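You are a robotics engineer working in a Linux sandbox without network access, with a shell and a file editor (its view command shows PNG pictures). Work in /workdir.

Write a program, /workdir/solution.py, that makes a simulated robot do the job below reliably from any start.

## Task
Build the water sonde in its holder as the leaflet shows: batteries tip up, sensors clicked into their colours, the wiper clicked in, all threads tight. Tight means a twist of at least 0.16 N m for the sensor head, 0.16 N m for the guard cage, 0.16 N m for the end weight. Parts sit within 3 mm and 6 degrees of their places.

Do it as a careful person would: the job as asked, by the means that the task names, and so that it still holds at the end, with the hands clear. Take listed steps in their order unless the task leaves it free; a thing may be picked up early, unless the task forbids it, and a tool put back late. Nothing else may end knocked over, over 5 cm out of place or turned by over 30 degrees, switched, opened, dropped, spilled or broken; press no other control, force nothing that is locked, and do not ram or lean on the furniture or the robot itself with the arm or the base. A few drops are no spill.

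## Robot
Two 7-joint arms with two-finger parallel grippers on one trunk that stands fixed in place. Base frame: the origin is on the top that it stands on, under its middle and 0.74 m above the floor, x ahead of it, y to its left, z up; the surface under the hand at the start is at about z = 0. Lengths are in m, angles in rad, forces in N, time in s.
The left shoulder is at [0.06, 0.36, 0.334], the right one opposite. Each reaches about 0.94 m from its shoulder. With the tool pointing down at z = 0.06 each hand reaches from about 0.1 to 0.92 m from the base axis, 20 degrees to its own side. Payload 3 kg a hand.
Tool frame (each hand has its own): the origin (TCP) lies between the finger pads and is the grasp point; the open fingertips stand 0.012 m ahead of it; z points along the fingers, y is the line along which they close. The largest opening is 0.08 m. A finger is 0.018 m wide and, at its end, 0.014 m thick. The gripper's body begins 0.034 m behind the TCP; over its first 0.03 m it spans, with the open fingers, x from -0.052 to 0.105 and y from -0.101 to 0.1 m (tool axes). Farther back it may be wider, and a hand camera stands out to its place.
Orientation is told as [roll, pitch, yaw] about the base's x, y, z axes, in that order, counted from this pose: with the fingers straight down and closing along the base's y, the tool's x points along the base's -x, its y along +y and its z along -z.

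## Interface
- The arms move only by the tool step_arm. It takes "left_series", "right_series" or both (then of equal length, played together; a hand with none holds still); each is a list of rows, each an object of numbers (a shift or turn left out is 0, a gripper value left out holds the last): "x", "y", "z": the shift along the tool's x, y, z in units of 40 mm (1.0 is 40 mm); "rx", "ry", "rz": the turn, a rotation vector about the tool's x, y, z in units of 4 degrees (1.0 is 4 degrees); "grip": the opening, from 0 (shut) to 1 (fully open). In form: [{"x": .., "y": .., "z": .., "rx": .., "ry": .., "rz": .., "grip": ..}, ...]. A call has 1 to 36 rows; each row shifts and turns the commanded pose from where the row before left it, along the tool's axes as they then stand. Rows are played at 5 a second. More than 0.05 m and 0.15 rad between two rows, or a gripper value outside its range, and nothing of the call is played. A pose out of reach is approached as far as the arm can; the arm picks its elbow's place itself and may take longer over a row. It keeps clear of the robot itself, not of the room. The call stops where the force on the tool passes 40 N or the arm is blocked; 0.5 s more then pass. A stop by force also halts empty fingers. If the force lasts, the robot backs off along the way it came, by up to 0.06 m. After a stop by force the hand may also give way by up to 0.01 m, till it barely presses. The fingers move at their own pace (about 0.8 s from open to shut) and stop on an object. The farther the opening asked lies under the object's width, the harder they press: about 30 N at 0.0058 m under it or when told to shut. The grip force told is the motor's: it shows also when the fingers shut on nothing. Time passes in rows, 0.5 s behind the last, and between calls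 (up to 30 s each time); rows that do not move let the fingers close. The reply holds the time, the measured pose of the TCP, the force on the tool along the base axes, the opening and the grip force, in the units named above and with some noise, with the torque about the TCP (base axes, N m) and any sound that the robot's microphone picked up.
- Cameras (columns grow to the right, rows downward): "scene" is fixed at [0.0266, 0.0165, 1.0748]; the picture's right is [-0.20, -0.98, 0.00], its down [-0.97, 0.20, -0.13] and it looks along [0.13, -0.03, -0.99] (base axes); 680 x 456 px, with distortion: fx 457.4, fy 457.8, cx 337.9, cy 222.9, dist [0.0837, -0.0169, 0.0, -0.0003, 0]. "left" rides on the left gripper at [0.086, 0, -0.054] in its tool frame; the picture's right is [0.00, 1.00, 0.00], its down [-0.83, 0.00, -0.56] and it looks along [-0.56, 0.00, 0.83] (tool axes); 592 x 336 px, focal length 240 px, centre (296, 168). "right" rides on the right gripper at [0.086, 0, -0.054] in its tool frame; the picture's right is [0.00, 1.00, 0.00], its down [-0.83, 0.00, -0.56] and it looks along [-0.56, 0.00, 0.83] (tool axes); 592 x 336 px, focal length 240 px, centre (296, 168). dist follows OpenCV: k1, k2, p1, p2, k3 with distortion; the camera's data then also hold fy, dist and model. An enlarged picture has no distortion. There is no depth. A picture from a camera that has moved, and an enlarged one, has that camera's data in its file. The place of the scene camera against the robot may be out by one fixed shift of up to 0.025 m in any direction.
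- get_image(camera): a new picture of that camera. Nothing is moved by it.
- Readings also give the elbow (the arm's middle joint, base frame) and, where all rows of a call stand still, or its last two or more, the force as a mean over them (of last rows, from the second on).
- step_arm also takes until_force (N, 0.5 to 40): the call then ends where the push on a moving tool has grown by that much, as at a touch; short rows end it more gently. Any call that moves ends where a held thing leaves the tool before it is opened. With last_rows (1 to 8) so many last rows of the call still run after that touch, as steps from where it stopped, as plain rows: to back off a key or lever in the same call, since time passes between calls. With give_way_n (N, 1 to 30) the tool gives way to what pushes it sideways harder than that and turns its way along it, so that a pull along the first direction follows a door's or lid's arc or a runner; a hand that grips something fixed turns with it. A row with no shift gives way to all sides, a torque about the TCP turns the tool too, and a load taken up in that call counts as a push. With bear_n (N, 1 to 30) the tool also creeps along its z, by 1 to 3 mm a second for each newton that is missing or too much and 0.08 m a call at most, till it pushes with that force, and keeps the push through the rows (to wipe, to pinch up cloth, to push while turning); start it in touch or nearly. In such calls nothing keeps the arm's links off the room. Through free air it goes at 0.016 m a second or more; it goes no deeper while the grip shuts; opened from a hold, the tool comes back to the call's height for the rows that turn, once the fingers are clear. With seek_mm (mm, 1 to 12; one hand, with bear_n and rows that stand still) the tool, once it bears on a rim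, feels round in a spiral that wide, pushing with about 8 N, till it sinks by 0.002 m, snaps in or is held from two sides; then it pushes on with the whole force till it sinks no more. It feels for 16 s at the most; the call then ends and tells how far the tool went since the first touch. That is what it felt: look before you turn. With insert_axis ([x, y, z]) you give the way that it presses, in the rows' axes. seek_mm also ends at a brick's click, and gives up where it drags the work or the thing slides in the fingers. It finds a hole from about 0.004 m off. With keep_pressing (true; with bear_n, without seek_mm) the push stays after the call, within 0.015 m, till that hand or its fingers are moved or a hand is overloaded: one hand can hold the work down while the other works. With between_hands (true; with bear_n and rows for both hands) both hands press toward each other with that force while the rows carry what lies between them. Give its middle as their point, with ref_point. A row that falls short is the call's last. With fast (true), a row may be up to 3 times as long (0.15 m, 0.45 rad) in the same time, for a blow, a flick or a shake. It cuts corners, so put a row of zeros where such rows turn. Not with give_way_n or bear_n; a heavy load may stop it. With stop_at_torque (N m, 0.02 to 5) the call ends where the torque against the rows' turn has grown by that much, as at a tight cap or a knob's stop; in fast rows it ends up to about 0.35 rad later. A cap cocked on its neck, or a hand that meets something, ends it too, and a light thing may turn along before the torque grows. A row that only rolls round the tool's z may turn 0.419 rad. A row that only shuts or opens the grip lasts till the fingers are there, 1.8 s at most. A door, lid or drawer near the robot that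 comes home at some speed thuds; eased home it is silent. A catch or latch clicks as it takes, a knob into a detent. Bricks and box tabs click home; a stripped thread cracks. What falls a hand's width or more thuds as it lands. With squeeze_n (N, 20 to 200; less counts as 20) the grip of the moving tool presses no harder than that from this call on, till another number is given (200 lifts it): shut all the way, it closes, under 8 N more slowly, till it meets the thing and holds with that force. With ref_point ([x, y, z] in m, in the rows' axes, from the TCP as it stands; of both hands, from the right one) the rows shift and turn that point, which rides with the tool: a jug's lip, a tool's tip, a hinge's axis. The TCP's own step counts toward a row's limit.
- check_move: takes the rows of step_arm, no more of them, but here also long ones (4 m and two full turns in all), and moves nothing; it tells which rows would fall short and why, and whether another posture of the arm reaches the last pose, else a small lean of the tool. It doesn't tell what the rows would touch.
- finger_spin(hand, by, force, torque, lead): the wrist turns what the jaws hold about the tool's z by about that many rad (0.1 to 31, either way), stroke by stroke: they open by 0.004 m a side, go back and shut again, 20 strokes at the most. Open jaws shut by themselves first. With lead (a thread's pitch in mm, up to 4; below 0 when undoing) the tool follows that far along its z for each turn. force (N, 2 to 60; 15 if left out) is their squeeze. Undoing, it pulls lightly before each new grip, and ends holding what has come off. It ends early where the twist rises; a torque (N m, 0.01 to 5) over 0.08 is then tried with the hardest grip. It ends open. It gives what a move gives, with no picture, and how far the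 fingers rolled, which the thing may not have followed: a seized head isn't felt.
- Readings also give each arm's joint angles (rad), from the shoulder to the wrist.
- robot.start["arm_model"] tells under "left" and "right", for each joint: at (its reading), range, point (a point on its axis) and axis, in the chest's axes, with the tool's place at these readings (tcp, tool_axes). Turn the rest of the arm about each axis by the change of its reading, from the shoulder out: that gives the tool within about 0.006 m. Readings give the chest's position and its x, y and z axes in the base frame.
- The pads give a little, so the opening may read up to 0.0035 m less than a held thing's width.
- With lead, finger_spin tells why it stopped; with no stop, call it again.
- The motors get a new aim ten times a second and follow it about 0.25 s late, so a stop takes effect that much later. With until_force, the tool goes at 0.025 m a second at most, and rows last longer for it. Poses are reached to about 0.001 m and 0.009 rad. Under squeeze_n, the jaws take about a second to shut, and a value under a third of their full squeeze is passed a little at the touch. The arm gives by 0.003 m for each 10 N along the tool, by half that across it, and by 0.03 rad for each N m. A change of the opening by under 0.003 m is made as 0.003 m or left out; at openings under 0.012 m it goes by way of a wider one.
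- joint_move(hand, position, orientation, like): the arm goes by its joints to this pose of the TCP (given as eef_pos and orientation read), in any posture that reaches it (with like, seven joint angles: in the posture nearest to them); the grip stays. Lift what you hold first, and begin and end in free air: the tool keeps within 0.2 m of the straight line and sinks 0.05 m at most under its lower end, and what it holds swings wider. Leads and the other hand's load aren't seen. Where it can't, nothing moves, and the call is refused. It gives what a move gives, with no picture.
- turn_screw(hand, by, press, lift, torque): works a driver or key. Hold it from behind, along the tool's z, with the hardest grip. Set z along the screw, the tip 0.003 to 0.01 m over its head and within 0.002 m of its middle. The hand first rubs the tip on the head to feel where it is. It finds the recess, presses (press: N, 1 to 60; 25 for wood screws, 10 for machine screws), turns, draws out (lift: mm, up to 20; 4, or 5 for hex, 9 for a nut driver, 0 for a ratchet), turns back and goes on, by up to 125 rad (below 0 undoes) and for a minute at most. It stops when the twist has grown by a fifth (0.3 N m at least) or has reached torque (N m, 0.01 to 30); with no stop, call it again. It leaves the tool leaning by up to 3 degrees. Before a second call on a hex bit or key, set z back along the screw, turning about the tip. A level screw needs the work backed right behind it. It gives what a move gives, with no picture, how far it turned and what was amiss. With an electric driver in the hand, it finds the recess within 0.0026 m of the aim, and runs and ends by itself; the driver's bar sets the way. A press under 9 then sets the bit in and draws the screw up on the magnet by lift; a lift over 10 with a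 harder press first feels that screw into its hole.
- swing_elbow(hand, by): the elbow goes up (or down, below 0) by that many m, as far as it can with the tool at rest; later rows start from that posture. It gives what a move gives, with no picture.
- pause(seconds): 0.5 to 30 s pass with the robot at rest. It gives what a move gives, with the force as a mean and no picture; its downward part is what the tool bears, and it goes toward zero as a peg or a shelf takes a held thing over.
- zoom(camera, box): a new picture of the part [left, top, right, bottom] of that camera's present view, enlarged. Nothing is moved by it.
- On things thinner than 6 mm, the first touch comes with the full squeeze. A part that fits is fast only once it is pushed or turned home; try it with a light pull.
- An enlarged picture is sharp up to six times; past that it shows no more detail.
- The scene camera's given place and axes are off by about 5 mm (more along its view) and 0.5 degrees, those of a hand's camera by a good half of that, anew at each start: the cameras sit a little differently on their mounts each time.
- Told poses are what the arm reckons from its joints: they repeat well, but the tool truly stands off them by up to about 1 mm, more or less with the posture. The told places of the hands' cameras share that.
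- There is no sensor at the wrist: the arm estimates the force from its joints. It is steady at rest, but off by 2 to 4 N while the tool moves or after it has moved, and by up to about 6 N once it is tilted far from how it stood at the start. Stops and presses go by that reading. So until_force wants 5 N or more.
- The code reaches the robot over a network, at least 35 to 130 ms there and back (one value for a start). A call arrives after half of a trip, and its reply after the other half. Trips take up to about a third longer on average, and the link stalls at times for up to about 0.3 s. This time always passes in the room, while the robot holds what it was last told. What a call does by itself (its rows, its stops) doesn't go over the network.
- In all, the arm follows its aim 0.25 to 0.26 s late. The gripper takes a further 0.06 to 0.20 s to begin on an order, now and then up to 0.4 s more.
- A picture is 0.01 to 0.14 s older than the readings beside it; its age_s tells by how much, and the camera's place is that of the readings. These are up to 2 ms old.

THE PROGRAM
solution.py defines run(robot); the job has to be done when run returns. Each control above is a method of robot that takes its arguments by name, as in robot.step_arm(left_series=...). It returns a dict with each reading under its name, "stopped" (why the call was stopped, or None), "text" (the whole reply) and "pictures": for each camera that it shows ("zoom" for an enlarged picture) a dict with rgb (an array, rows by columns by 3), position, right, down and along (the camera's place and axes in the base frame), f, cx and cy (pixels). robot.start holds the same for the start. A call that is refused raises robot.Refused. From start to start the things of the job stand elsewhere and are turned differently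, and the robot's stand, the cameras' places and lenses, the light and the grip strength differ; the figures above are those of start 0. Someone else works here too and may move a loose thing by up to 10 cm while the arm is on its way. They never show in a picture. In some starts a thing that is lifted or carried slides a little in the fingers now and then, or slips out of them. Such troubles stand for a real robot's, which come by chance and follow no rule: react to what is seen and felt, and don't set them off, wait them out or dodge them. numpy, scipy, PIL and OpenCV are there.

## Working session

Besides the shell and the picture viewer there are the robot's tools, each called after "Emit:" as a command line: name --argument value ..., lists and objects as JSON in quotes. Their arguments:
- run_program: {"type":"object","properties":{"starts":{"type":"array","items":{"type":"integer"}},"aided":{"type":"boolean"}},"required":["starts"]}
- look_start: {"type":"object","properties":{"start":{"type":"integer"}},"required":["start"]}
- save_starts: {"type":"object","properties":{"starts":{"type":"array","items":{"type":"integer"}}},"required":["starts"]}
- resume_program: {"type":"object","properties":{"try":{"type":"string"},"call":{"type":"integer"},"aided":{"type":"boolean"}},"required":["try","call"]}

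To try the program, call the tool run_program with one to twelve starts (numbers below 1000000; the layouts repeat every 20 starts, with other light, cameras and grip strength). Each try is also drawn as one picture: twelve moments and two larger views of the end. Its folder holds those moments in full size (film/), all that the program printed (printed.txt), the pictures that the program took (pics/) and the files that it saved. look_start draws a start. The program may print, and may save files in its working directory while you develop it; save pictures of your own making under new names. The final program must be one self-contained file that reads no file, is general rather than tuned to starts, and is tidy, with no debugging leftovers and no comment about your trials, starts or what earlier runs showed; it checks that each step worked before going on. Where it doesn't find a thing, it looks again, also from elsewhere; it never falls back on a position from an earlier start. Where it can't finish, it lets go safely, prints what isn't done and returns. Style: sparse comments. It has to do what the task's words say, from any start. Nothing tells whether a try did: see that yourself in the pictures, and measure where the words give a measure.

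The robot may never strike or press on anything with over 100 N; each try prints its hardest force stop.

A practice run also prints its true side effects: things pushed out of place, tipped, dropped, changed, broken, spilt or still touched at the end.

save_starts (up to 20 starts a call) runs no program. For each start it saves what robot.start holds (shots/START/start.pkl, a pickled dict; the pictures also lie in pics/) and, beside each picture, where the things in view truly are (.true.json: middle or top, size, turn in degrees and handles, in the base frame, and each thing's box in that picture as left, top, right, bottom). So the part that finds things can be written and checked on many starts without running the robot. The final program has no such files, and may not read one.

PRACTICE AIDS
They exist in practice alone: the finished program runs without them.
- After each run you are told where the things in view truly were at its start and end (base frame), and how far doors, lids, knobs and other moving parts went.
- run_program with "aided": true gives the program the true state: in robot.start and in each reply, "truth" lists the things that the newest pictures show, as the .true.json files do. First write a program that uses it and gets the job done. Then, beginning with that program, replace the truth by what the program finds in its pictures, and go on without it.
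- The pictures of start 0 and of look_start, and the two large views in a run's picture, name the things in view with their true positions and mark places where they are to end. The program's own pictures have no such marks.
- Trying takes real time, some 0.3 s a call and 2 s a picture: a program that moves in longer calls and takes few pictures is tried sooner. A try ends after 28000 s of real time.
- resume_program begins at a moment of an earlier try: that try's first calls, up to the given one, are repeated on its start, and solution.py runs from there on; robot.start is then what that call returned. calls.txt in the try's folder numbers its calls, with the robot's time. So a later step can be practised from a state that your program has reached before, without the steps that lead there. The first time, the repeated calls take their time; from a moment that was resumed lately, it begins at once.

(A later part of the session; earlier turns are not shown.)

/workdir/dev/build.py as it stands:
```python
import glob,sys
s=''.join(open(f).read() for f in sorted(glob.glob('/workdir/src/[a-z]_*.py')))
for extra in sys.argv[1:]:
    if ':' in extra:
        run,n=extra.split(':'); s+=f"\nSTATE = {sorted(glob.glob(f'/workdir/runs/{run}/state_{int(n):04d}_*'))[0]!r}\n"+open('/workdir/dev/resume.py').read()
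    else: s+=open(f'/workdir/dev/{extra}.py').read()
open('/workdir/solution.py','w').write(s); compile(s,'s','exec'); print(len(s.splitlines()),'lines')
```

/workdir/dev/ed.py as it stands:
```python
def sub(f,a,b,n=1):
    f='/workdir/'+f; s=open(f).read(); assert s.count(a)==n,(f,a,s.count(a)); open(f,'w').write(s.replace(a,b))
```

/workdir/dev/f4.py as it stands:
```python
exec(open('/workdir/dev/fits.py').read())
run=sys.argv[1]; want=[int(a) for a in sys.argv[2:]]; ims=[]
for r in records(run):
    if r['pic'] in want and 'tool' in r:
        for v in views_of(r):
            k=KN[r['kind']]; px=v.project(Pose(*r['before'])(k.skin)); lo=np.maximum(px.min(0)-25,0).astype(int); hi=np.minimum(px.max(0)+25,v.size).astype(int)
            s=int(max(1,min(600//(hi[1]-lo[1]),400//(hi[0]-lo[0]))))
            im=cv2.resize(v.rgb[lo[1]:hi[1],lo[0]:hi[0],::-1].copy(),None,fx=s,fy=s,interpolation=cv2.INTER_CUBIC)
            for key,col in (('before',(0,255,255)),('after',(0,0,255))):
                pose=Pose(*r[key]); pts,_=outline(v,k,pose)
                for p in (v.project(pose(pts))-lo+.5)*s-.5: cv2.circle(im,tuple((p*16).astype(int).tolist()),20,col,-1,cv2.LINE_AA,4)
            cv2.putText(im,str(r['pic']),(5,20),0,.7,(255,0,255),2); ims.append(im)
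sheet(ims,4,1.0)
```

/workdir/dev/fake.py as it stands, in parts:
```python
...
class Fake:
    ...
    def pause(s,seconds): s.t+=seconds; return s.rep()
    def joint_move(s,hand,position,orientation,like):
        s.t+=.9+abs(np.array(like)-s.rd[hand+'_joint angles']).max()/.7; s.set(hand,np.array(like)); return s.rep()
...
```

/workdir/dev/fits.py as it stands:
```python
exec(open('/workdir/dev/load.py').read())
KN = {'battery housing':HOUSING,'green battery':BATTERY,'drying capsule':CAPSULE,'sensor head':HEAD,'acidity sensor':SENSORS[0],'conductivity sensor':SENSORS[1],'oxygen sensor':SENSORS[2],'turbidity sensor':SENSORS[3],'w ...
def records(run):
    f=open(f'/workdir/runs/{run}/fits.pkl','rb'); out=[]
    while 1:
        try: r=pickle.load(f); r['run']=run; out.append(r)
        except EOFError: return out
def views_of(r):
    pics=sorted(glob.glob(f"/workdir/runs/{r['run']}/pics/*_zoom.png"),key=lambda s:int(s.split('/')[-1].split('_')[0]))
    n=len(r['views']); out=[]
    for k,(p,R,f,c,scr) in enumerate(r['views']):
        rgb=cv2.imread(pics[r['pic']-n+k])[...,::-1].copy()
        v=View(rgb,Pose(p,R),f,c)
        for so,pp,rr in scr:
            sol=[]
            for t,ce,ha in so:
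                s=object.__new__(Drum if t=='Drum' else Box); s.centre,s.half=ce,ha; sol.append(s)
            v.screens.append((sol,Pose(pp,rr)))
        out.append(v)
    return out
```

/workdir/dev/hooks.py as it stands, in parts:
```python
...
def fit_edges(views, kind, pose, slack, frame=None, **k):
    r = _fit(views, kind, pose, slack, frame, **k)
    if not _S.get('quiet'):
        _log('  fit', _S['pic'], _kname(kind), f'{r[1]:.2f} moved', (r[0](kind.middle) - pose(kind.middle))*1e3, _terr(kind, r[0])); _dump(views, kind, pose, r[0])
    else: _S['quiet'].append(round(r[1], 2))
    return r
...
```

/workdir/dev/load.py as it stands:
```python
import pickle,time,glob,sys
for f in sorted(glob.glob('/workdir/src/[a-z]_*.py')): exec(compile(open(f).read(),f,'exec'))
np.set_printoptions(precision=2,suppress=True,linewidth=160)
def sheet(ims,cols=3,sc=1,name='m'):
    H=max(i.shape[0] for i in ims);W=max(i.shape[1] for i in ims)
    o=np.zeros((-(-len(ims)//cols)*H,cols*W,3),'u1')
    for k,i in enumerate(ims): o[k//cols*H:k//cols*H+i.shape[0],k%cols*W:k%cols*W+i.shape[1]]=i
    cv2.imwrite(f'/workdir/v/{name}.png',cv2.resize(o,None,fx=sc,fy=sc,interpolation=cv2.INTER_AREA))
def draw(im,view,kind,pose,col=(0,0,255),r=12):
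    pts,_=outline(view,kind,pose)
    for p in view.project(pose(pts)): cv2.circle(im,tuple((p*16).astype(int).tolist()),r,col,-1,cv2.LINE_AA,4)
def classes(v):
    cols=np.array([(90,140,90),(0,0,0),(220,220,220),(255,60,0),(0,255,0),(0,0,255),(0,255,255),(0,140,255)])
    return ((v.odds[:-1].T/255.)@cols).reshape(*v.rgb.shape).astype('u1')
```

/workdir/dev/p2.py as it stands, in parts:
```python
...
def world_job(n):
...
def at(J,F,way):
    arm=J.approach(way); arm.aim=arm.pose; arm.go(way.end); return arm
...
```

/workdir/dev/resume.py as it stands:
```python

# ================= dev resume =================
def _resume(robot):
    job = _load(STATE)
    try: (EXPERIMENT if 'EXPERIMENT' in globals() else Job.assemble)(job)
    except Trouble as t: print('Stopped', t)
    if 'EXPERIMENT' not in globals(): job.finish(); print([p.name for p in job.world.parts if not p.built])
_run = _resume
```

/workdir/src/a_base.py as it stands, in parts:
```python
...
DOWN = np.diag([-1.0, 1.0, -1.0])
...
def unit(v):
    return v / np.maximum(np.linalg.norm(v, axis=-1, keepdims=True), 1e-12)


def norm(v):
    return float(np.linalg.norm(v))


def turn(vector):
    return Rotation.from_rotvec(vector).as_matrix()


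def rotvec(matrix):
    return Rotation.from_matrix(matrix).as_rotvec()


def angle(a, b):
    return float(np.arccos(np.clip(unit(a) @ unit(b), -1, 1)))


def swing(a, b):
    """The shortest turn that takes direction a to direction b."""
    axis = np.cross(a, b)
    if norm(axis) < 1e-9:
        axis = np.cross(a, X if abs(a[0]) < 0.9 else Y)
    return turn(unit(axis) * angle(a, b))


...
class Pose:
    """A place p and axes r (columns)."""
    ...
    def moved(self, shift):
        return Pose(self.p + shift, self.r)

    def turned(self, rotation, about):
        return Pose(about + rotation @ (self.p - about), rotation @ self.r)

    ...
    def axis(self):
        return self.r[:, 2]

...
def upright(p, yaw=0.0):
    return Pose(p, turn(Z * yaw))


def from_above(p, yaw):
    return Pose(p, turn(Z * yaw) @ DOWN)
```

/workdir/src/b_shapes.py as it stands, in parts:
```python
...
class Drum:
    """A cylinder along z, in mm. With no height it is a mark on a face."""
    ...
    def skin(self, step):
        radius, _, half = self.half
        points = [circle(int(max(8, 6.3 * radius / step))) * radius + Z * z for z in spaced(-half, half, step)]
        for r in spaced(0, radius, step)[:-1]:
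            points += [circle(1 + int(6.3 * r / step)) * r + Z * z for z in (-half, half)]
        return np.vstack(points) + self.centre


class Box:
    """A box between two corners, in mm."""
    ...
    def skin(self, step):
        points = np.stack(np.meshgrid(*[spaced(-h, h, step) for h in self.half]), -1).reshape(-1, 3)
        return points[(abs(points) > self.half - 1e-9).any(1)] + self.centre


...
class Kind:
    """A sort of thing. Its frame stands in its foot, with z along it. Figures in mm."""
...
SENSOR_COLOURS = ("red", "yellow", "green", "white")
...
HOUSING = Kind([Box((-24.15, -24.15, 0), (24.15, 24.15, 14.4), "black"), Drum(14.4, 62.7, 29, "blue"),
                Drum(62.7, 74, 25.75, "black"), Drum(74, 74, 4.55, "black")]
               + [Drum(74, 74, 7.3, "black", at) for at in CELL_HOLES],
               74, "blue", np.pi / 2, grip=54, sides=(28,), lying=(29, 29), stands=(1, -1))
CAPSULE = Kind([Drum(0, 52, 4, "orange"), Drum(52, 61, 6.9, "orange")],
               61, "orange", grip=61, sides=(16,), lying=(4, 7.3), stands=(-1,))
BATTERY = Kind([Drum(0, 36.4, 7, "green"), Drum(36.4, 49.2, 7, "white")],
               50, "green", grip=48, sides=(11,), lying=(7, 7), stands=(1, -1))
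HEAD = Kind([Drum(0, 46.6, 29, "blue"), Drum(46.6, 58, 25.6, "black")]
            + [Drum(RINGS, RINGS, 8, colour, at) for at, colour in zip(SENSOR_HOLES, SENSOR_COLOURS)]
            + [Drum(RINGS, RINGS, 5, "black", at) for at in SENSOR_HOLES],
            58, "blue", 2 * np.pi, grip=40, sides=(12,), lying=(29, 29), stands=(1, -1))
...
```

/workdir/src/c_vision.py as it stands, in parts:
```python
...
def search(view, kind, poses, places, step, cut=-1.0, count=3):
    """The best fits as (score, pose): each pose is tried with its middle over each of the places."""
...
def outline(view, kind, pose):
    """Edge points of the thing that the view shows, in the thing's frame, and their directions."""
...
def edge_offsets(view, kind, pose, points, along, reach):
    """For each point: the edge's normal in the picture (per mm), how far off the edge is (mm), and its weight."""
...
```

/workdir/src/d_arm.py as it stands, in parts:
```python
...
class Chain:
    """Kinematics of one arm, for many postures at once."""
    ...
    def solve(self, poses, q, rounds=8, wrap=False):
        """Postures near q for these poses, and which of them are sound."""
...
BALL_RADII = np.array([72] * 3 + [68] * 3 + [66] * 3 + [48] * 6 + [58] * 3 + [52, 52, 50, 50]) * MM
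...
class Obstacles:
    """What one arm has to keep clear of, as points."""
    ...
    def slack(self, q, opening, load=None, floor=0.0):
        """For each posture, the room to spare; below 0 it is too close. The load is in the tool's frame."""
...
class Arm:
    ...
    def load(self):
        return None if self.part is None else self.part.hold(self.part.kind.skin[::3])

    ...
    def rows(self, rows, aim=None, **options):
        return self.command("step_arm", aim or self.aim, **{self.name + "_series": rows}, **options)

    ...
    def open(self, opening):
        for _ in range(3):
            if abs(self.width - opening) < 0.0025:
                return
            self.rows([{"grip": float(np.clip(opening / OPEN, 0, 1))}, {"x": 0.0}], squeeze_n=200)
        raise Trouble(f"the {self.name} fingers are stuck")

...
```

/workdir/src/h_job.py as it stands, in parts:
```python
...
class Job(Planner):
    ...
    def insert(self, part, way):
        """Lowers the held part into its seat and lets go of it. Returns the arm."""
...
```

```bash
cd /workdir && cat > dev/x_check.py <<'E'

import pickle, re
np.set_printoptions(precision=2, suppress=True, linewidth=200)
def run(robot):
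    things, model, qs = pickle.load(open('/workdir/worlds/6.pkl','rb'))
    r = robot.pause(seconds=0.5)
    L = Chain(model['left'], np.array(r['chest position']))
    def pose(h): return Pose(r[h+'_eef_pos'], Rotation.from_euler("xyz", r[h+'_orientation']).as_matrix() @ DOWN)
    def check(goals):
        a = pose('right'); rows = []
        for g in goals:
            row = np.append((g.p - a.p) @ a.r / 0.04, np.degrees(rotvec(a.r.T @ g.r)) / 4); a = g
            rows.append(dict(zip(("x", "y", "z", "rx", "ry", "rz"), row.tolist())))
        c = robot.check_move(right_series=rows).get('right hand would fall short')
        return 99 if not c else int(re.search(r'\d+', c)[0]), (c or '').split(':')[-1].split(';')[0][-9:]
    def jm(g, like=None, hand='right'):
        nonlocal r
        try:
            r = robot.joint_move(hand=hand, position=g.p.tolist(), orientation=Rotation.from_matrix(g.r @ DOWN).as_euler("xyz").tolist(), **({'like': like} if like else {}))
            return True
        except robot.Refused as e: return False
    for q in ([-1.3, -0.55, 0.0, 2.4, 0.0, 1.29, -0.8], [-1.3, -0.55, 0.0, 2.4, 0.0, 1.29, 0.8], [-1.3, 0.1, 0.0, 1.6, 0.0, 1.44, -0.8], [-1.9, -0.1, 0.0, 2.0, 0.0, 1.24, -0.8], [-1.9, -0.55, 0.0, 2.4, 0.0, 1.29, -0.8]):
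        jm(from_above([0.38, 0.2, 0.25], 2.6), [1.1, 0.5, 0, 1.6, 0, 0.9, -1.4])
        print('left', q, jm(L.pose(np.array(q)), q, 'left'), pose('left').p)
        xs = np.arange(0.38, 0.06, -0.01)
        for z in (0.05, 0.14, 0.25):
            out = []
            for y in (0.15, 0.22, 0.29, 0.36, 0.43):
                k, why = check([from_above([x, y, z], 2.6) for x in xs]); out.append(f"{xs[min(k - 1, len(xs) - 1)]:.2f} {why[-3:]}")
            print('  z', z, out)
        for x in np.arange(0.36, 0.23, -0.02):
            if not jm(from_above([x, 0.288, 0.143], 2.6), [1.2, 0.6, 0, 1.6, 0, 0.9, -1.4]): break
        print('  joint_move stops at', round(x, 2))
        g = from_above([0.38, 0.2, 0.25], 2.6)
E
python3 dev/build.py x_check
```

```text
1902 lines
```

Emit:
resume_program --try "024_start6" --call 261

```text
start 6: the program ran to its end; ended at 480 s after 110 calls; force stops 0; side effects: none; picture: runs/028_start6/film.png
truly, at the start (base frame, m): battery housing middle [0.439, 0.156, 0.037], turned -44.0 degrees; green battery middle [0.226, 0.023, 0.025], turned 81.0 degrees; green battery middle [0.17, 0.327, 0.025], turned 172.0 degrees; green battery middle [0.294, 0.107, 0.025], turned 131.0 degrees; green battery middle [0.109, 0.186, 0.025], turned 100.0 degrees; drying capsule middle [0.318, 0.172, 0.036], turned -82.0 degrees; sensor head middle [0.177, -0.04, 0.029], turned 56.0 degrees; acidity sensor middle [0.347, -0.21, 0.032], turned -59.0 degrees; conductivity sensor middle [0.418, -0.22, 0.036], turned -59.0 degrees; oxygen sensor middle [0.37, -0.248, 0.04], turned -59.0 degrees; turbidity sensor middle [0.395, -0.181, 0.044], turned -59.0 degrees; wiper middle [0.215, -0.19, 0.006], turned -47.0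 degrees; guard cage middle [0.439, 0.036, 0.029], turned -53.0 degrees; end weight middle [0.424, -0.077, 0.01], turned 106.0 degrees; leaflet middle [0.637, 0.011, 0.133], turned -91.0 degrees; sample bottle middle [0.71, -0.42, 0.068], turned -107.0 degrees
truly, at the end (base frame, m): green battery middle [0.17, 0.327, 0.025], turned 172.0 degrees; sensor head middle [0.177, -0.04, 0.029], turned 56.0 degrees; conductivity sensor middle [0.418, -0.22, 0.036], turned -59.0 degrees; turbidity sensor middle [0.395, -0.181, 0.044], turned -59.0 degrees; guard cage middle [0.438, 0.124, 0.029], turned 178.0 degrees; end weight middle [0.424, -0.077, 0.01], turned 106.0 degrees; cell block middle [0.312, 0.216, 0.012], turned -82.0 degrees
left [-1.3, -0.55, 0.0, 2.4, 0.0, 1.29, -0.8] True [0.16 0.73 0.41]
  z 0.05 ['0.07 ', '0.12 ody', '0.23 arm', '0.23 arm', '0.38 hed']
  z 0.14 ['0.07 ', '0.17 arm', '0.24 arm', '0.31 arm', '0.38 hed']
  z 0.25 ['0.07 ', '0.19 arm', '0.25 arm', '0.25 arm', '0.38 hed']
  joint_move stops at 0.32
left [-1.3, -0.55, 0.0, 2.4, 0.0, 1.29, 0.8] True [0.16 0.73 0.41]
  z 0.05 ['0.07 ', '0.12 ody', '0.23 arm', '0.23 arm', '0.38 hed']
  z 0.14 ['0.07 ', '0.18 arm', '0.24 arm', '0.31 arm', '0.38 hed']
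  z 0.25 ['0.07 ', '0.19 arm', '0.25 arm', '0.26 arm', '0.38 hed']
  joint_move stops at 0.32
left [-1.3, 0.1, 0.0, 1.6, 0.0, 1.44, -0.8] True [0.22 0.93 0.47]
  z 0.05 ['0.07 ', '0.12 ody', '0.22 arm', '0.23 arm', '0.38 hed']
  z 0.14 ['0.07 ', '0.07 arm', '0.24 arm', '0.30 arm', '0.38 hed']
  z 0.25 ['0.07 ', '0.18 arm', '0.24 arm', '0.25 arm', '0.38 hed']
  joint_move stops at 0.3
left [-1.9, -0.1, 0.0, 2.0, 0.0, 1.24, -0.8] True [-0.11  0.86  0.4 ]
  z 0.05 ['0.07 ', '0.12 ody', '0.19 ody', '0.24 arm', '0.38 hed']
  z 0.14 ['0.07 ', '0.07 arm', '0.20 arm', '0.25 arm', '0.38 hed']
  z 0.25 ['0.07 ', '0.13 arm', '0.21 arm', '0.25 arm', '0.38 hed']
  joint_move stops at 0.24
left [-1.9, -0.55, 0.0, 2.4, 0.0, 1.29, -0.8] True [-0.06  0.72  0.41]
  z 0.05 ['0.07 ', '0.12 ody', '0.20 arm', '0.24 arm', '0.38 hed']
  z 0.14 ['0.07 ', '0.14 arm', '0.22 arm', '0.26 arm', '0.38 hed']
  z 0.25 ['0.11 arm', '0.18 arm', '0.23 arm', '0.27 arm', '0.38 hed']
  joint_move stops at 0.24
```

View /workdir/runs/028_start6/film.png

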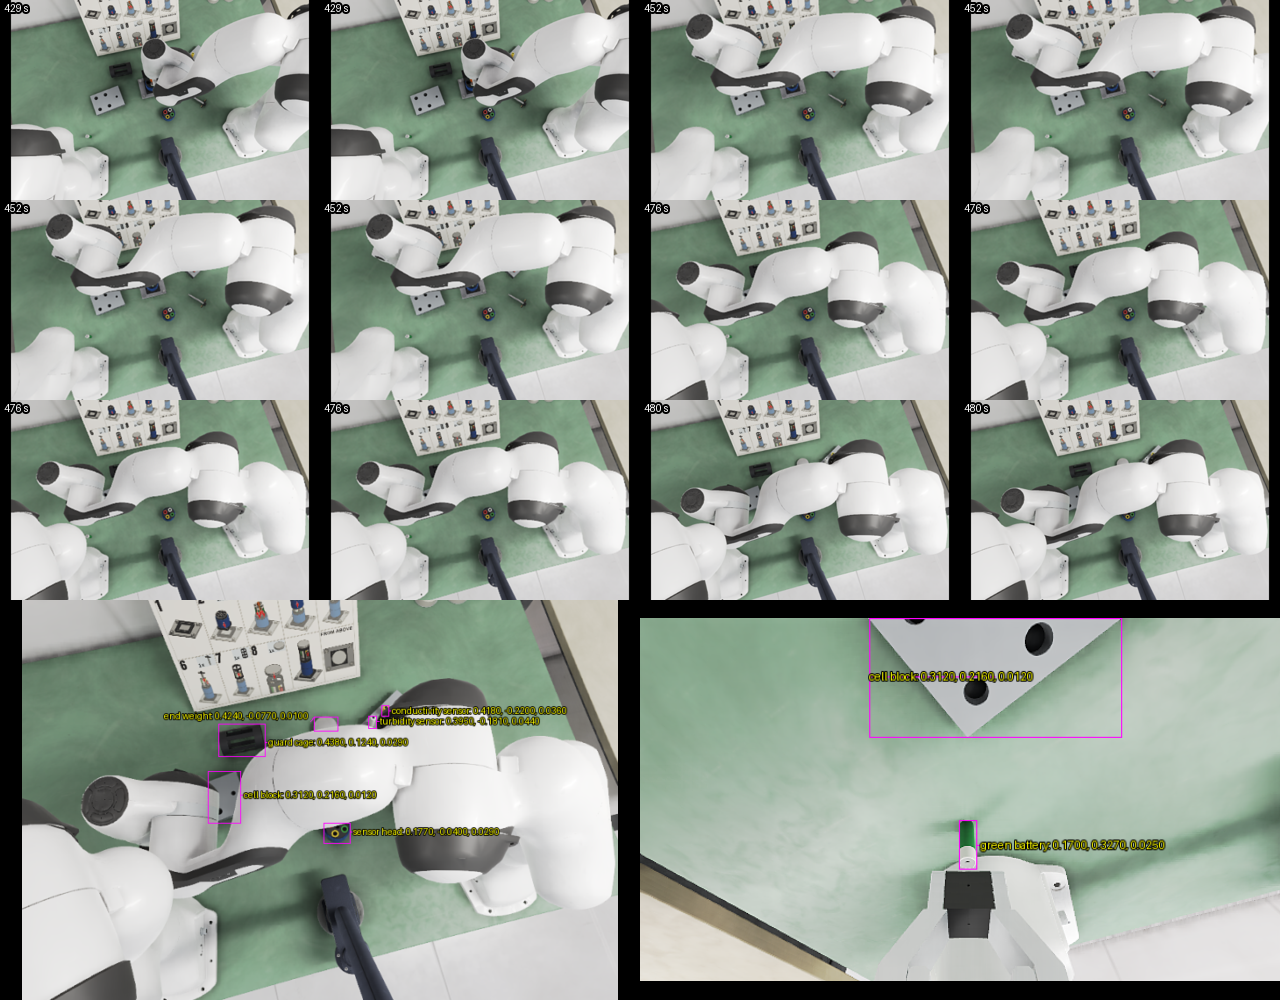

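```bash
cd /workdir && cat > dev/c1.py <<'E'
src=open('dev/p2.py').read().split('def at(')[0]; exec(src)
F,J=world_job(6); L,R=J.arms
data={(-1.3,-0.55,2.4):[(.23,.29,.05),(.23,.36,.05),(.17,.22,.14),(.24,.29,.14),(.31,.36,.14),(.19,.22,.25),(.25,.29,.25),(.25,.36,.25),(.33,.288,.143)],
(-1.9,-0.1,2.0):[(.19,.29,.05),(.24,.36,.05),(.20,.29,.14),(.25,.36,.14),(.13,.22,.25),(.21,.29,.25),(.25,.36,.25)],
(-1.9,-0.55,2.4):[(.12,.22,.05),(.20,.29,.05),(.24,.36,.05),(.14,.22,.14),(.22,.29,.14),(.26,.36,.14),(.11,.15,.25),(.18,.22,.25),(.23,.29,.25),(.27,.36,.25)]}
for (a,b,c),P in data.items():
    ql=np.array([a,b,0,c,0,np.pi-b-c,-.8]); ob=Obstacles(R.chain,L.skin(ql)); o=[]
    for p in P:
        q,ok=R.chain.solve([from_above(np.array(p)+[.005,0,0],2.6)],np.array([1.1,.5,0,1.6,0,.9,-1.4]),20)
        balls=R.chain.balls(q)[2]; g=ob.others.query(balls[0])[0]-BALL_RADII
        o.append(f"{ob.slack(q,.03)[0]*1e3:.0f}/{g.min()*1e3:.0f}@{g.argmin()}")
    print(a,b,*o)
E
python3 dev/c1.py; tail -22 dev/p2.py; ls worlds
```

```text
-1.3 -0.55 4/12@18 -32/-24@17 11/19@19 -2/6@17 -12/-4@17 10/18@17 9/17@17 -7/1@17 32/40@17
-1.9 -0.1 -5/3@18 -11/-3@17 -2/6@19 -27/-19@17 0/22@18 5/21@17 -12/-4@17
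-1.9 -0.55 12/33@19 3/11@18 -11/-3@17 -18/-10@18 4/12@17 -22/-14@17 -32/-24@18 -32/-24@18 -44/-36@17 -33/-25@14
                    w=J.plan_detour(arm,p); at(J,F,w); arm.disown(); arm.open(w.opening); J.leave(arm); out.append(f"MOVE {p.name}{style[1]}{np.round(p.middle[:2],2)}")
            way,style=J.plan_pick(part); arm=at(J,F,way); arm.open(held_width(part.kind,way.hold)); arm.part,part.hold=part,way.hold; J.leave(arm)
            s=f"{part.name[:3]}:{arm.name[0]}{way.cost:.1f}"+(str(style[1]) if any(style[1]) else '')+('g' if style[2]<.02 else '')
            e=J.plan_entry(arm,part,part.hold)
            if e is None and not takings(part.kind,part.hold):
                w=J.plan_detour(arm,part); at(J,F,w); arm.disown(); arm.open(w.opening); J.leave(arm); s+=f"REST{np.round(part.middle[:2],2)}"
                way,style=J.plan_pick(part); arm=at(J,F,way); arm.open(held_width(part.kind,way.hold)); arm.part,part.hold=part,way.hold; J.leave(arm)
                s+=f"{arm.name[0]}{way.cost:.1f}"+(str(style[1]) if any(style[1]) else ''); e=J.plan_entry(arm,part,part.hold)
            if e is None:
                q,w=J.plan_handover(arm,part); J.travel(arm,q); tk=at(J,F,w); arm.disown(); tk.part,part.hold=part,w.hold; tk.open(held_width(part.kind,w.hold))
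                arm.aim=arm.pose; arm.go(arm.aim.moved(-.06*arm.aim.axis)); J.park(arm); arm=tk; s+=f">z{w.end.p[2]:.2f},{w.cost:.1f}"; e=J.plan_entry(arm,part,part.hold)
            at(J,F,e); arm.disown().seat=e.seat; part.pose=part.carrier.pose@e.seat; arm.open(e.opening); J.leave(arm); s+=f"/{e.cost:.1f}"
            if part.joint=='thread':
                w,sw=J.plan_strokes(part,1); arm=at(J,F,w); arm.roll(sw); J.leave(arm); s+=f" {arm.name[0]}{sw:.1f}"
            at(J,F,J.plan_touch(arm,part)); J.leave(arm)
            if part is J.world.head: J.world.shift(part,part.pose@upright(0*Z,n*1.0))
            out.append(s)
        except Trouble as e:
            out.append(f'!!{s} {part.name}: {e}'); break
    print(n,*out,f'sim {F.t:.0f}s cpu {time.time()-t0:.0f}',flush=True)
if __name__=='__main__':
    for n in sys.argv[1:]: play(int(n))
0.pkl
1.pkl
13.pkl
2.pkl
4.pkl
5.pkl
6.pkl
8.pkl
9.pkl
```

```bash
cd /workdir && python3 - <<'E'
import sys; sys.path.insert(0,'dev')
from ed import sub
sub('src/b_shapes.py','Kind([Drum(0, 52, 4, "orange"), Drum(52, 61, 6.9, "orange")]','Kind([Drum(0, 52, 4.2, "orange"), Drum(52, 61.2, 7.2, "orange")]')
sub('src/b_shapes.py','Drum(0, 36.4, 7, "green"), Drum(36.4, 49.2, 7, "white")','Drum(0, 36.5, 7, "green"), Drum(36.5, 49.5, 7, "white")')
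E
cat > dev/f6.py <<'E'
# generic dimension fit against the truth
exec(open('/workdir/dev/fits.py').read())
which=sys.argv[1]; runs=sys.argv[2:]
def head(a,r,b,t,rt): return Kind([Drum(a,b,r,"blue"),Drum(b,t,rt,"black")]+HEAD.solids[2:],58,"blue",2*np.pi)
def hous(w,a,b,r,t,rt): return Kind([Box((-w,-w,0),(w,w,a),"black"),Drum(a,b,r,"blue"),Drum(b,t,rt,"black")]+HOUSING.solids[3:],74,"blue",np.pi/2)
def cage(z0,a,b,t,r): return Kind([Drum(z0,a,r,"black"),Drum(a,b,r,"any",sharp=False),Drum(b,t,r,"black")],98.5,"black")
mk,p,st,name={'h':(head,[0,29,46.6,58,25.6],[.6,.2,.6,.6,.3],'sensor head'),'o':(hous,[24.15,14.4,62.7,29,74,25.75],[.2,.6,.6,.2,.6,.3],'battery housing'),
 'c':(cage,[0,18,80.5,98.5,29],[.6,.6,.6,.6,.2],'guard cage')}[which]
data=[]
for run in runs:
  for r in records(run):
    if r['kind']!=name or not r['truth'] or 'tool' not in r: continue
    T=[x for x in r['truth'] if x['name']==name]; a=Pose(*r['after']); k=KN[name]
    if not T: continue
    x=T[0]
    if x['tilt'] not in (0,180) or a.axis[2]<0.999: continue
    data.append((views_of(r),Pose(*r['tool']),upright(np.array(x['centre'])-k.middle,a.yaw)))
print(len(data)); data=data[::1+len(data)//16]
def ev(p,sl=.3):
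    k=mk(*p); S=[]
    for views,tool,pose in data:
        q,s,_=fit_edges(views,k,pose,[.4,.4,sl,.3,.3,1*(k.period>0)],frame=tool,reach=1.5); S.append((s,*((q(k.middle)-pose(k.middle))@tool.r*1e3)))
    return np.mean(S,0)
print(p,ev(p),ev(p,3))
for it in range(2):
  for i,s in enumerate(st):
    best=None
    for d in (-2,-1,0,1,2):
        q=list(p); q[i]+=d*s/(it+1); e=ev(q); sc=e[0]-.05*abs(e[3])
        if best is None or sc>best[0]: best=(sc,q,e)
    p=best[1]
  print(np.round(p,2),best[2],ev(p,3))
E
R="022_start1 022_start9 023_start1 023_start9 024_start1 024_start6 024_start9 025_start1 025_start9"; (python3 dev/f6.py h $R > /tmp/h.txt & python3 dev/f6.py o $R; wait; cat /tmp/h.txt; python3 dev/f6.py c 025_start9)
```

```text
29
[24.15, 14.4, 62.7, 29, 74, 25.75] [ 0.66 -0.18 -0.27 -0.17] [ 0.69 -0.05 -0.29 -0.4 ]
[23.95 15.   62.7  29.   73.4  25.75] [ 0.69 -0.11 -0.28 -0.22] [ 0.73  0.09 -0.31 -0.52]
[23.95 15.   62.7  29.1  73.7  25.9 ] [ 0.71 -0.23 -0.3  -0.21] [ 0.72 -0.07 -0.31 -0.47]
35
[0, 29, 46.6, 58, 25.6] [ 0.84 -0.27 -0.37 -0.18] [ 0.85 -0.15 -0.39 -0.28]
[ 0.  29.  47.2 58.  25.9] [ 0.87 -0.18 -0.4  -0.2 ] [ 0.86 -0.08 -0.4  -0.3 ]
[ 0.6 29.2 46.9 58.  25.9] [ 0.9  -0.4  -0.44 -0.13] [ 0.89 -0.35 -0.44 -0.18]
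4
[0, 18, 80.5, 98.5, 29] [ 0.63 -0.38  0.02 -0.18] [ 0.78 -0.15 -0.   -1.04]
[-0.6 18.  79.9 99.1 29.2] [ 0.66 -0.55 -0.03 -0.14] [ 0.66 -0.49 -0.04 -0.21]
[-0.6 18.3 80.5 99.1 29.1] [ 0.72 -0.5   0.   -0.13] [ 0.76 -0.43 -0.   -0.29]
```

```bash
cd /workdir && cat > dev/f7.py <<'E'
# caches all hypotheses of in-hand fits under simulated slides, for trying out scoring rules
exec(open('/workdir/dev/fits.py').read())
HYP=[(0,0)]+[h for h in itertools.product((0,0.005),(0,.08,-.08,.16,-.16)) if h!=(0,0)]+[(0.010,0)]
CASES=((0,0),(0.003,0),(0.007,0),(0,0.05),(0,-0.1),(0.004,0.07),(0.004,-0.15))
out=[]
for run in sys.argv[2:]:
  for r in records(run):
    if 'tool' not in r or not r['truth'] or r['kind']=='wiper': continue
    kind=KN[r['kind']]; T=[x for x in r['truth'] if KN.get(x['name']) is kind]
    if not T: continue
    views=views_of(r); tool=Pose(*r['tool']); before=Pose(*r['before'])
    x=min(T,key=lambda x:norm(before(kind.middle)-x['centre']))
    if x['tilt'] not in (0,1,180) or before.axis[2]<.9: continue
    before=before.turned(swing(before.axis,Z),tool.p)
    if norm(before(kind.middle)-x['centre'])>.0025: continue
    for slide,tilt in CASES:
        start=before.turned(turn(tool.r[:,1]*-tilt),tool.p).moved(slide*Z); H=[]
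        for s,t in HYP:
            pose,share,_=fit_edges(views,kind,start.moved(-s*Z).turned(turn(tool.r[:,1]*t),tool.p),[0.8,0.3,2.5,0.4,2,3*(kind.period>0)],frame=tool)
            pts,al=outline(views[0],kind,pose); n,o,w=edge_offsets(views[0],kind,pose,pts,al,0.8)
            e=(pose(kind.middle)-x['centre'])*1e3
            H.append(dict(share=share,o=o,w=w,ny=abs(unit(n)[:,1]),e=e,t=np.degrees(angle(pose.axis,Z)),d=(pose.p-start.p)@tool.r*1e3,a=np.degrees(angle(pose.axis,start.axis))))
        out.append(dict(run=run,pic=r['pic'],kind=r['kind'],case=(slide,tilt),H=H))
pickle.dump(out,open(sys.argv[1],'wb')); print(len(out))
E
time (python3 dev/f7.py /tmp/h1.pkl 023_start1 024_start6 025_start1 & python3 dev/f7.py /tmp/h2.pkl 023_start9 025_start9; wait)
cat > dev/f8.py <<'E'
import pickle,numpy as np,collections
D=pickle.load(open('/tmp/h1.pkl','rb'))+pickle.load(open('/tmp/h2.pkl','rb'))
def bad(h): return np.hypot(*h['e'][:2])>1.8 or abs(h['e'][2])>2.5 or h['t']>3
S={'share':lambda h:h['share'],
 'soft':lambda h:np.mean(np.sqrt(h['w'])*np.exp(-(h['o']/.6)**2)),
 'softw':lambda h:np.mean(h['w']*np.exp(-(h['o']/.6)**2)),
 'cross':lambda h:np.sum(h['ny']*np.sqrt(h['w'])*np.exp(-(h['o']/.6)**2))/h['ny'].sum(),
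 'crossw':lambda h:np.sum(h['ny']*h['w']*np.exp(-(h['o']/.6)**2))/h['ny'].sum(),
 'cross2':lambda h:np.sum(h['ny']**2*np.minimum(2*h['w'],1)*np.exp(-(h['o']/.7)**2))/(h['ny']**2).sum()}
print('oracle',sum(all(bad(h) for h in d['H']) for d in D),len(D))
for n,f in S.items():
    sc=[np.array([f(h) for h in d['H']]) for d in D]
    for m in (0.0,0.04,0.08,0.12,0.16):
        c=collections.Counter();k=collections.Counter()
        for d,s in zip(D,sc):
            s=s.copy(); s[0]+=m; b=bad(d['H'][s.argmax()]); c[d['case']]+=b; k[d['kind'][:5]]+=b
        print(n,m,list(map(int,c.values())),{a:int(b) for a,b in k.items() if b})
E
python3 dev/f8.py
```

```text
175
441
oracle 1 616
share 0.0 [9, 8, 14, 5, 6, 11, 16] {'dryin': 4, 'green': 40, 'senso': 4, 'acidi': 8, 'condu': 3, 'oxyge': 2, 'turbi': 8}
share 0.04 [1, 4, 14, 5, 10, 12, 16] {'dryin': 4, 'green': 32, 'senso': 4, 'acidi': 8, 'condu': 4, 'oxyge': 2, 'turbi': 8}
share 0.08 [1, 4, 14, 5, 15, 12, 18] {'dryin': 4, 'green': 39, 'senso': 4, 'acidi': 8, 'condu': 4, 'oxyge': 2, 'turbi': 8}
share 0.12 [0, 3, 15, 2, 19, 13, 19] {'dryin': 7, 'green': 38, 'senso': 4, 'acidi': 7, 'condu': 5, 'oxyge': 2, 'turbi': 8}
share 0.16 [0, 3, 16, 2, 21, 15, 22] {'dryin': 9, 'green': 40, 'senso': 4, 'acidi': 8, 'condu': 5, 'oxyge': 4, 'turbi': 9}
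soft 0.0 [3, 5, 9, 2, 3, 5, 7] {'dryin': 2, 'green': 15, 'acidi': 8, 'oxyge': 1, 'turbi': 8}
soft 0.04 [0, 4, 9, 3, 7, 6, 7] {'dryin': 2, 'green': 15, 'senso': 1, 'acidi': 8, 'condu': 1, 'oxyge': 1, 'turbi': 8}
soft 0.08 [0, 4, 10, 1, 14, 6, 7] {'dryin': 2, 'green': 20, 'senso': 3, 'acidi': 7, 'condu': 1, 'oxyge': 1, 'turbi': 8}
soft 0.12 [0, 4, 12, 1, 18, 6, 9] {'dryin': 4, 'green': 25, 'senso': 3, 'acidi': 7, 'condu': 1, 'oxyge': 2, 'turbi': 8}
soft 0.16 [0, 4, 13, 1, 21, 8, 12] {'dryin': 6, 'green': 28, 'senso': 4, 'acidi': 8, 'condu': 2, 'oxyge': 3, 'turbi': 8}
softw 0.0 [3, 5, 9, 3, 4, 4, 8] {'dryin': 2, 'green': 18, 'acidi': 7, 'oxyge': 1, 'turbi': 8}
softw 0.04 [0, 4, 9, 3, 7, 4, 8] {'dryin': 2, 'green': 16, 'acidi': 7, 'condu': 1, 'oxyge': 1, 'turbi': 8}
softw 0.08 [0, 4, 11, 1, 14, 5, 8] {'dryin': 2, 'green': 21, 'senso': 3, 'acidi': 6, 'condu': 1, 'oxyge': 2, 'turbi': 8}
softw 0.12 [0, 4, 12, 1, 18, 6, 10] {'dryin': 4, 'green': 26, 'senso': 3, 'acidi': 7, 'condu': 1, 'oxyge': 2, 'turbi': 8}
softw 0.16 [0, 4, 12, 1, 22, 7, 13] {'dryin': 6, 'green': 29, 'senso': 4, 'acidi': 7, 'condu': 2, 'oxyge': 3, 'turbi': 8}
cross 0.0 [2, 4, 7, 4, 4, 4, 6] {'dryin': 1, 'green': 14, 'acidi': 9, 'oxyge': 1, 'turbi': 6}
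cross 0.04 [2, 5, 7, 5, 5, 5, 6] {'dryin': 1, 'green': 15, 'senso': 1, 'acidi': 9, 'condu': 1, 'oxyge': 1, 'turbi': 7}
cross 0.08 [2, 5, 7, 2, 8, 5, 6] {'dryin': 1, 'green': 17, 'senso': 1, 'acidi': 7, 'condu': 1, 'oxyge': 1, 'turbi': 7}
cross 0.12 [1, 4, 8, 2, 9, 5, 6] {'dryin': 1, 'green': 15, 'senso': 3, 'acidi': 7, 'condu': 1, 'oxyge': 1, 'turbi': 7}
cross 0.16 [0, 4, 8, 1, 16, 6, 6] {'dryin': 1, 'green': 20, 'senso': 3, 'acidi': 8, 'condu': 1, 'oxyge': 1, 'turbi': 7}
crossw 0.0 [2, 4, 9, 4, 4, 3, 5] {'dryin': 3, 'green': 14, 'acidi': 8, 'turbi': 6}
crossw 0.04 [2, 5, 9, 5, 5, 3, 5] {'dryin': 3, 'green': 15, 'acidi': 8, 'condu': 1, 'turbi': 7}
crossw 0.08 [2, 5, 9, 3, 8, 4, 5] {'dryin': 3, 'green': 18, 'senso': 1, 'acidi': 6, 'condu': 1, 'turbi': 7}
crossw 0.12 [1, 4, 10, 2, 9, 4, 5] {'dryin': 3, 'green': 15, 'senso': 3, 'acidi': 6, 'condu': 1, 'turbi': 7}
crossw 0.16 [0, 4, 11, 1, 15, 6, 7] {'dryin': 4, 'green': 18, 'senso': 3, 'acidi': 7, 'condu': 2, 'oxyge': 3, 'turbi': 7}
cross2 0.0 [2, 4, 9, 5, 4, 3, 5] {'dryin': 3, 'green': 14, 'acidi': 9, 'condu': 1, 'turbi': 5}
cross2 0.04 [2, 5, 9, 5, 4, 3, 5] {'dryin': 3, 'green': 14, 'acidi': 9, 'condu': 1, 'turbi': 6}
cross2 0.08 [2, 5, 9, 3, 8, 4, 5] {'dryin': 3, 'green': 17, 'senso': 1, 'acidi': 8, 'condu': 1, 'turbi': 6}
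cross2 0.12 [1, 4, 10, 2, 9, 4, 5] {'dryin': 3, 'green': 15, 'senso': 3, 'acidi': 7, 'condu': 1, 'turbi': 6}
cross2 0.16 [0, 4, 10, 2, 12, 5, 6] {'dryin': 3, 'green': 18, 'senso': 3, 'acidi': 8, 'condu': 1, 'turbi': 6}
real	1m32.414s
user	2m4.708s
sys	0m0.207s
```

```bash
cd /workdir && cat > dev/f9.py <<'E'
exec(open('dev/f8.py').read().split("print('oracle'")[0])
np.set_printoptions(precision=1,suppress=True)
f=S['soft']
for d in D:
    s=np.array([f(h) for h in d['H']]); s[0]+=.04; h=d['H'][s.argmax()]
    if bad(h):
        g=[(x,k) for k,(x,hh) in enumerate(zip(s,d['H'])) if not bad(hh)]
        print(d['run'][2:],d['pic'],d['kind'][:7],d['case'],s.argmax(),f"{s.max():.2f}",h['e'],f"t{h['t']:.0f}",'good',np.round(max(g)[0],2) if g else '')
E
python3 dev/f9.py; python3 dev/f4.py 025_start1 57 58 60 61 66 67
```

```text
3_start1 46 green b (0.007, 0) 6 0.91 [-0.6 -1.   0.7] t5 good 0.9
3_start1 46 green b (0, -0.1) 0 0.93 [-0.6 -1.2  0.6] t5 good 0.9
3_start1 46 green b (0.004, 0.07) 8 0.89 [-0.6 -1.2  0.6] t5 good 0.89
4_start6 43 drying  (0.007, 0) 3 0.81 [ 2.  -1.8  9. ] t7 good 0.77
4_start6 49 green b (0, -0.1) 0 0.67 [ 2.  -0.2 -0.3] t6 good 0.64
4_start6 56 green b (0, -0.1) 0 0.75 [ 0.4 -1.9  0.3] t6 good 0.72
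5_start1 37 green b (0.007, 0) 6 0.78 [-0.5 -1.6  0.5] t5 good 0.74
5_start1 37 green b (0, 0.05) 3 0.78 [-0.4 -2.   0.4] t6 good 0.76
5_start1 37 green b (0, -0.1) 0 0.82 [-0.4 -1.9  0.4] t6 good 0.73
5_start1 37 green b (0.004, 0.07) 8 0.76 [-0.5 -1.9  0.5] t5 good 0.74
5_start1 37 green b (0.004, -0.15) 7 0.75 [-0.5 -1.3  0.3] t4 good 0.75
5_start1 47 green b (0.003, 0) 6 0.90 [ 0.  -1.5 -0.5] t5 good 0.86
5_start1 47 green b (0.007, 0) 6 0.90 [ 0.  -1.5 -0.4] t5 good 0.86
5_start1 47 green b (0, -0.1) 0 0.92 [-0.  -1.8 -0.5] t5 good 0.88
5_start1 47 green b (0.004, 0.07) 8 0.89 [-0.  -1.7 -0.4] t5 good 0.88
5_start1 47 green b (0.004, -0.15) 7 0.91 [ 0.  -1.2 -0.6] t4 good 0.86
5_start1 51 sensor  (0.004, 0.07) 0 0.34 [-0.4  0.3  3.7] t4 good 0.33
5_start1 58 acidity (0.003, 0) 0 0.90 [ 0.1 -0.5  2.6] t1 good 0.73
5_start1 58 acidity (0, 0.05) 1 0.85 [ 0.1 -0.4  2.5] t2 good 0.82
5_start1 58 acidity (0.004, -0.15) 4 0.88 [-0.2 -0.4  3. ] t0 good 0.74
5_start1 64 oxygen  (0.004, -0.15) 4 0.62 [-0.6  0.7  2.7] t1 good 0.6
5_start1 66 turbidi (0.003, 0) 0 0.76 [-0.8  0.4  2.8] t0 good 0.62
5_start1 66 turbidi (0.007, 0) 5 0.72 [-0.8  0.3  2.7] t0 good 0.35
5_start1 66 turbidi (0, -0.1) 2 0.71 [-0.7  0.2  2.6] t0 good 0.63
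5_start1 66 turbidi (0.004, 0.07) 1 0.71 [-0.8  0.2  2.7] t0 good 0.68
5_start1 66 turbidi (0.004, -0.15) 4 0.72 [-1.1  0.8  3.3] t1 good 0.7
5_start1 67 turbidi (0.003, 0) 0 0.78 [-0.7  0.1  2.8] t1 good 0.72
5_start1 67 turbidi (0.007, 0) 5 0.74 [-0.7  0.   2.6] t1 good 0.39
5_start1 67 turbidi (0.004, -0.15) 4 0.73 [-1.   0.6  3.5] t1 good 0.73
5_start9 42 drying  (0.007, 0) 1 0.87 [2.6 0.3 9.1] t6 good 0.75
5_start9 60 acidity (0.007, 0) 0 0.75 [ 0.6 -0.3  2.7] t0 good 0.69
5_start9 60 acidity (0, -0.1) 4 0.45 [-0.2 -1.6 -0.4] t3 good 0.36
5_start9 60 acidity (0.004, -0.15) 4 0.71 [ 0.7 -0.1  2.8] t0 good 
5_start9 61 acidity (0.007, 0) 6 0.73 [1.1 0.3 2.6] t3 good 0.69
5_start9 61 acidity (0.004, 0.07) 8 0.70 [1.1 0.2 2.5] t3 good 0.68
5_start9 64 conduct (0, 0.05) 0 0.62 [1.8 0.3 0.9] t1 good 0.62
```

View /workdir/v/m.png

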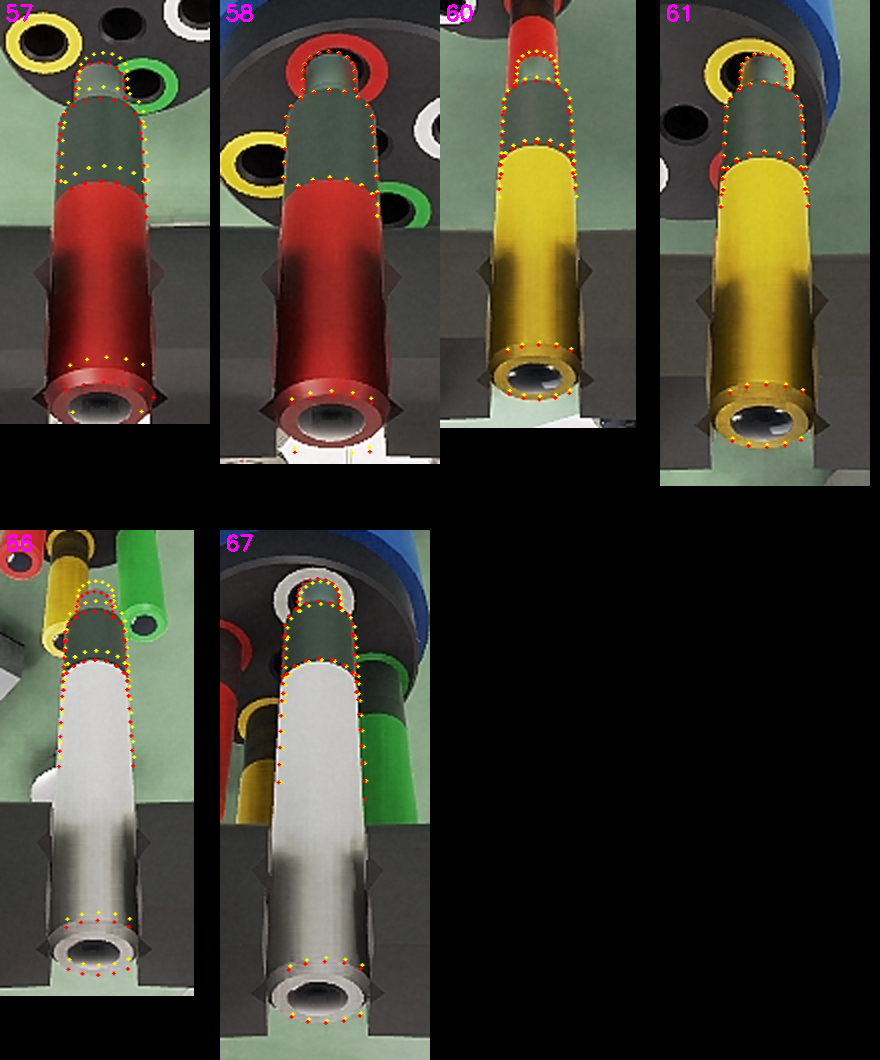

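```bash
cd /workdir && cat > dev/f10.py <<'E'
exec(open('/workdir/dev/fits.py').read())
names=['acidity sensor','conductivity sensor','oxygen sensor','turbidity sensor']
def mk(i,rp,a,b,r,ch,rt,re):
    L=(53,61,69,77)[i]; c=SENSOR_COLOURS[i]
    return Kind([Drum(0,a,rp,"any"),Drum(a,b,r,"black"),Drum(b,L-ch,r,c),Drum(L,L,rt,c,sharp=rt>1),Drum(L+.05,L+.05,re,"any")],L,c)
data=[]
for run in ['025_start1','025_start9']:
  for r in records(run):
    if r['kind'] not in names or not r['truth'] or 'tool' not in r: continue
    T=[x for x in r['truth'] if x['name']==r['kind']]; k=KN[r['kind']]
    if T and T[0]['tilt']<2: data.append((names.index(r['kind']),views_of(r),Pose(*r['tool']),upright(np.array(T[0]['centre'])-k.middle)))
print(len(data))
def ev(p,sl=.3):
    K=[mk(i,*p) for i in range(4)]; S=[]
    for i,views,tool,pose in data:
        k=K[i]; q,s,_=fit_edges(views,k,pose,[.5,.4,sl,.3,.6,0],frame=tool,reach=1.5); S.append((s,*((q(k.middle)-pose(k.middle))@tool.r*1e3)))
    return np.mean(S,0)
p=[3.8,10.5,26,6,1,5,3.3]; print(p,ev(p),ev(p,3))
for it in range(2):
  for i,s in enumerate([.15,.5,.5,.15,.4,.3,.2]):
    best=None
    for d in (-2,-1,0,1,2):
        q=list(p); q[i]+=d*s/(it+1); e=ev(q); sc=e[0]-.05*abs(e[3])
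        if best is None or sc>best[0]: best=(sc,q,e)
    p=best[1]
  print(np.round(p,2),best[2],ev(p,3))
E
python3 dev/f10.py & python3 - <<'E'
exec(open('dev/f8.py').read().split("print('oracle'")[0])
np.set_printoptions(precision=1,suppress=True,linewidth=250)
for d in D:
    if d['run']=='025_start1' and d['pic'] in(37,47) and d['case']==(0,0):
        for h in d['H'][:4]:
            print(round(S['soft'](h),2),round(h['t']),len(h['w']),''.join(str(min(9,int(x*10))) for x in h['w']),''.join(str(min(9,int(abs(x)*10))) for x in h['o']))
E
wait
```

```text
0.74 0 61 9999999999999999999999999999999999999999999999999919999999299 0012451000000221100000021200066667676665002211086743000001078
0.75 5 62 00000999000999999099999999999999999999999999999909999999999919 87250998817111110010000011200020101232322311111000000001000410
0.55 4 61 0000999930099999999999999999999999999999999999900179999999720 0285592655100341113212323010099999999878003411172205100111462
0.7 9 62 00000000000999999999999999999909999999999999999999999999999909 91908313179110020064021100000005111001011111002005541334431045
0.86 0 45 999999999999999999999999999999999909999999599 002100010000100100110100002100087720000000187
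0.9 5 44 99999999999999999999999999999999998999999949 12221003343343300010010112221000001011100200
0.73 4 47 99999999999999999999999999999999990023999999910 01340001100001111655654544401340000181110010410
0.73 9 42 999999999999999999999999999999999999999939 011031066666550000000001103105530466642144
16
[3.8, 10.5, 26, 6, 1, 5, 3.3] [ 0.33 -0.18 -0.1  -0.07] [ 0.52 -0.04 -0.14 -1.16]
[ 3.95 10.   26.5   6.    0.2   5.3   3.3 ] [ 0.37 -0.21 -0.1  -0.07] [ 0.53 -0.1  -0.11 -1.27]
[ 3.95 10.5  26.5   6.15 -0.    5.3   3.3 ] [ 0.38 -0.2  -0.08 -0.05] [ 0.52 -0.09 -0.09 -1.09]
```

```bash
cd /workdir && sed -i 's/,Drum(L,L,rt,c,sharp=rt>1),Drum(L+.05,L+.05,re,"any")\]/]/; s/def mk(i,rp,a,b,r,ch,rt,re)/def mk(i,rp,a,b,r,ch,z0)/; s/Drum(0,a,rp/Drum(z0,a,rp/; s/p=\[3.8,10.5,26,6,1,5,3.3\]/p=[3.8,10.5,26,6,0,0]/; s/\[.15,.5,.5,.15,.4,.3,.2\]/[.15,.6,.6,.15,.6,.6]/; s/range(2):/range(3):/' dev/f10.py && python3 dev/f10.py
```

```text
16
[3.8, 10.5, 26, 6, 0, 0] [ 0.35 -0.15 -0.08 -0.04] [ 0.48 -0.05 -0.1  -1.23]
[ 3.5  11.7  27.2   6.15 -0.6   1.2 ] [ 0.47 -0.11 -0.1  -0.03] [ 0.51 -0.06 -0.12 -0.4 ]
[ 3.58 12.   27.8   6.15 -0.6   1.2 ] [ 0.55 -0.11 -0.13 -0.04] [ 0.58 -0.02 -0.13 -0.35]
[ 3.62 12.2  28.2   6.2  -0.6   1.2 ] [ 0.56 -0.07 -0.11 -0.03] [ 0.6  -0.03 -0.11 -0.2 ]
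```

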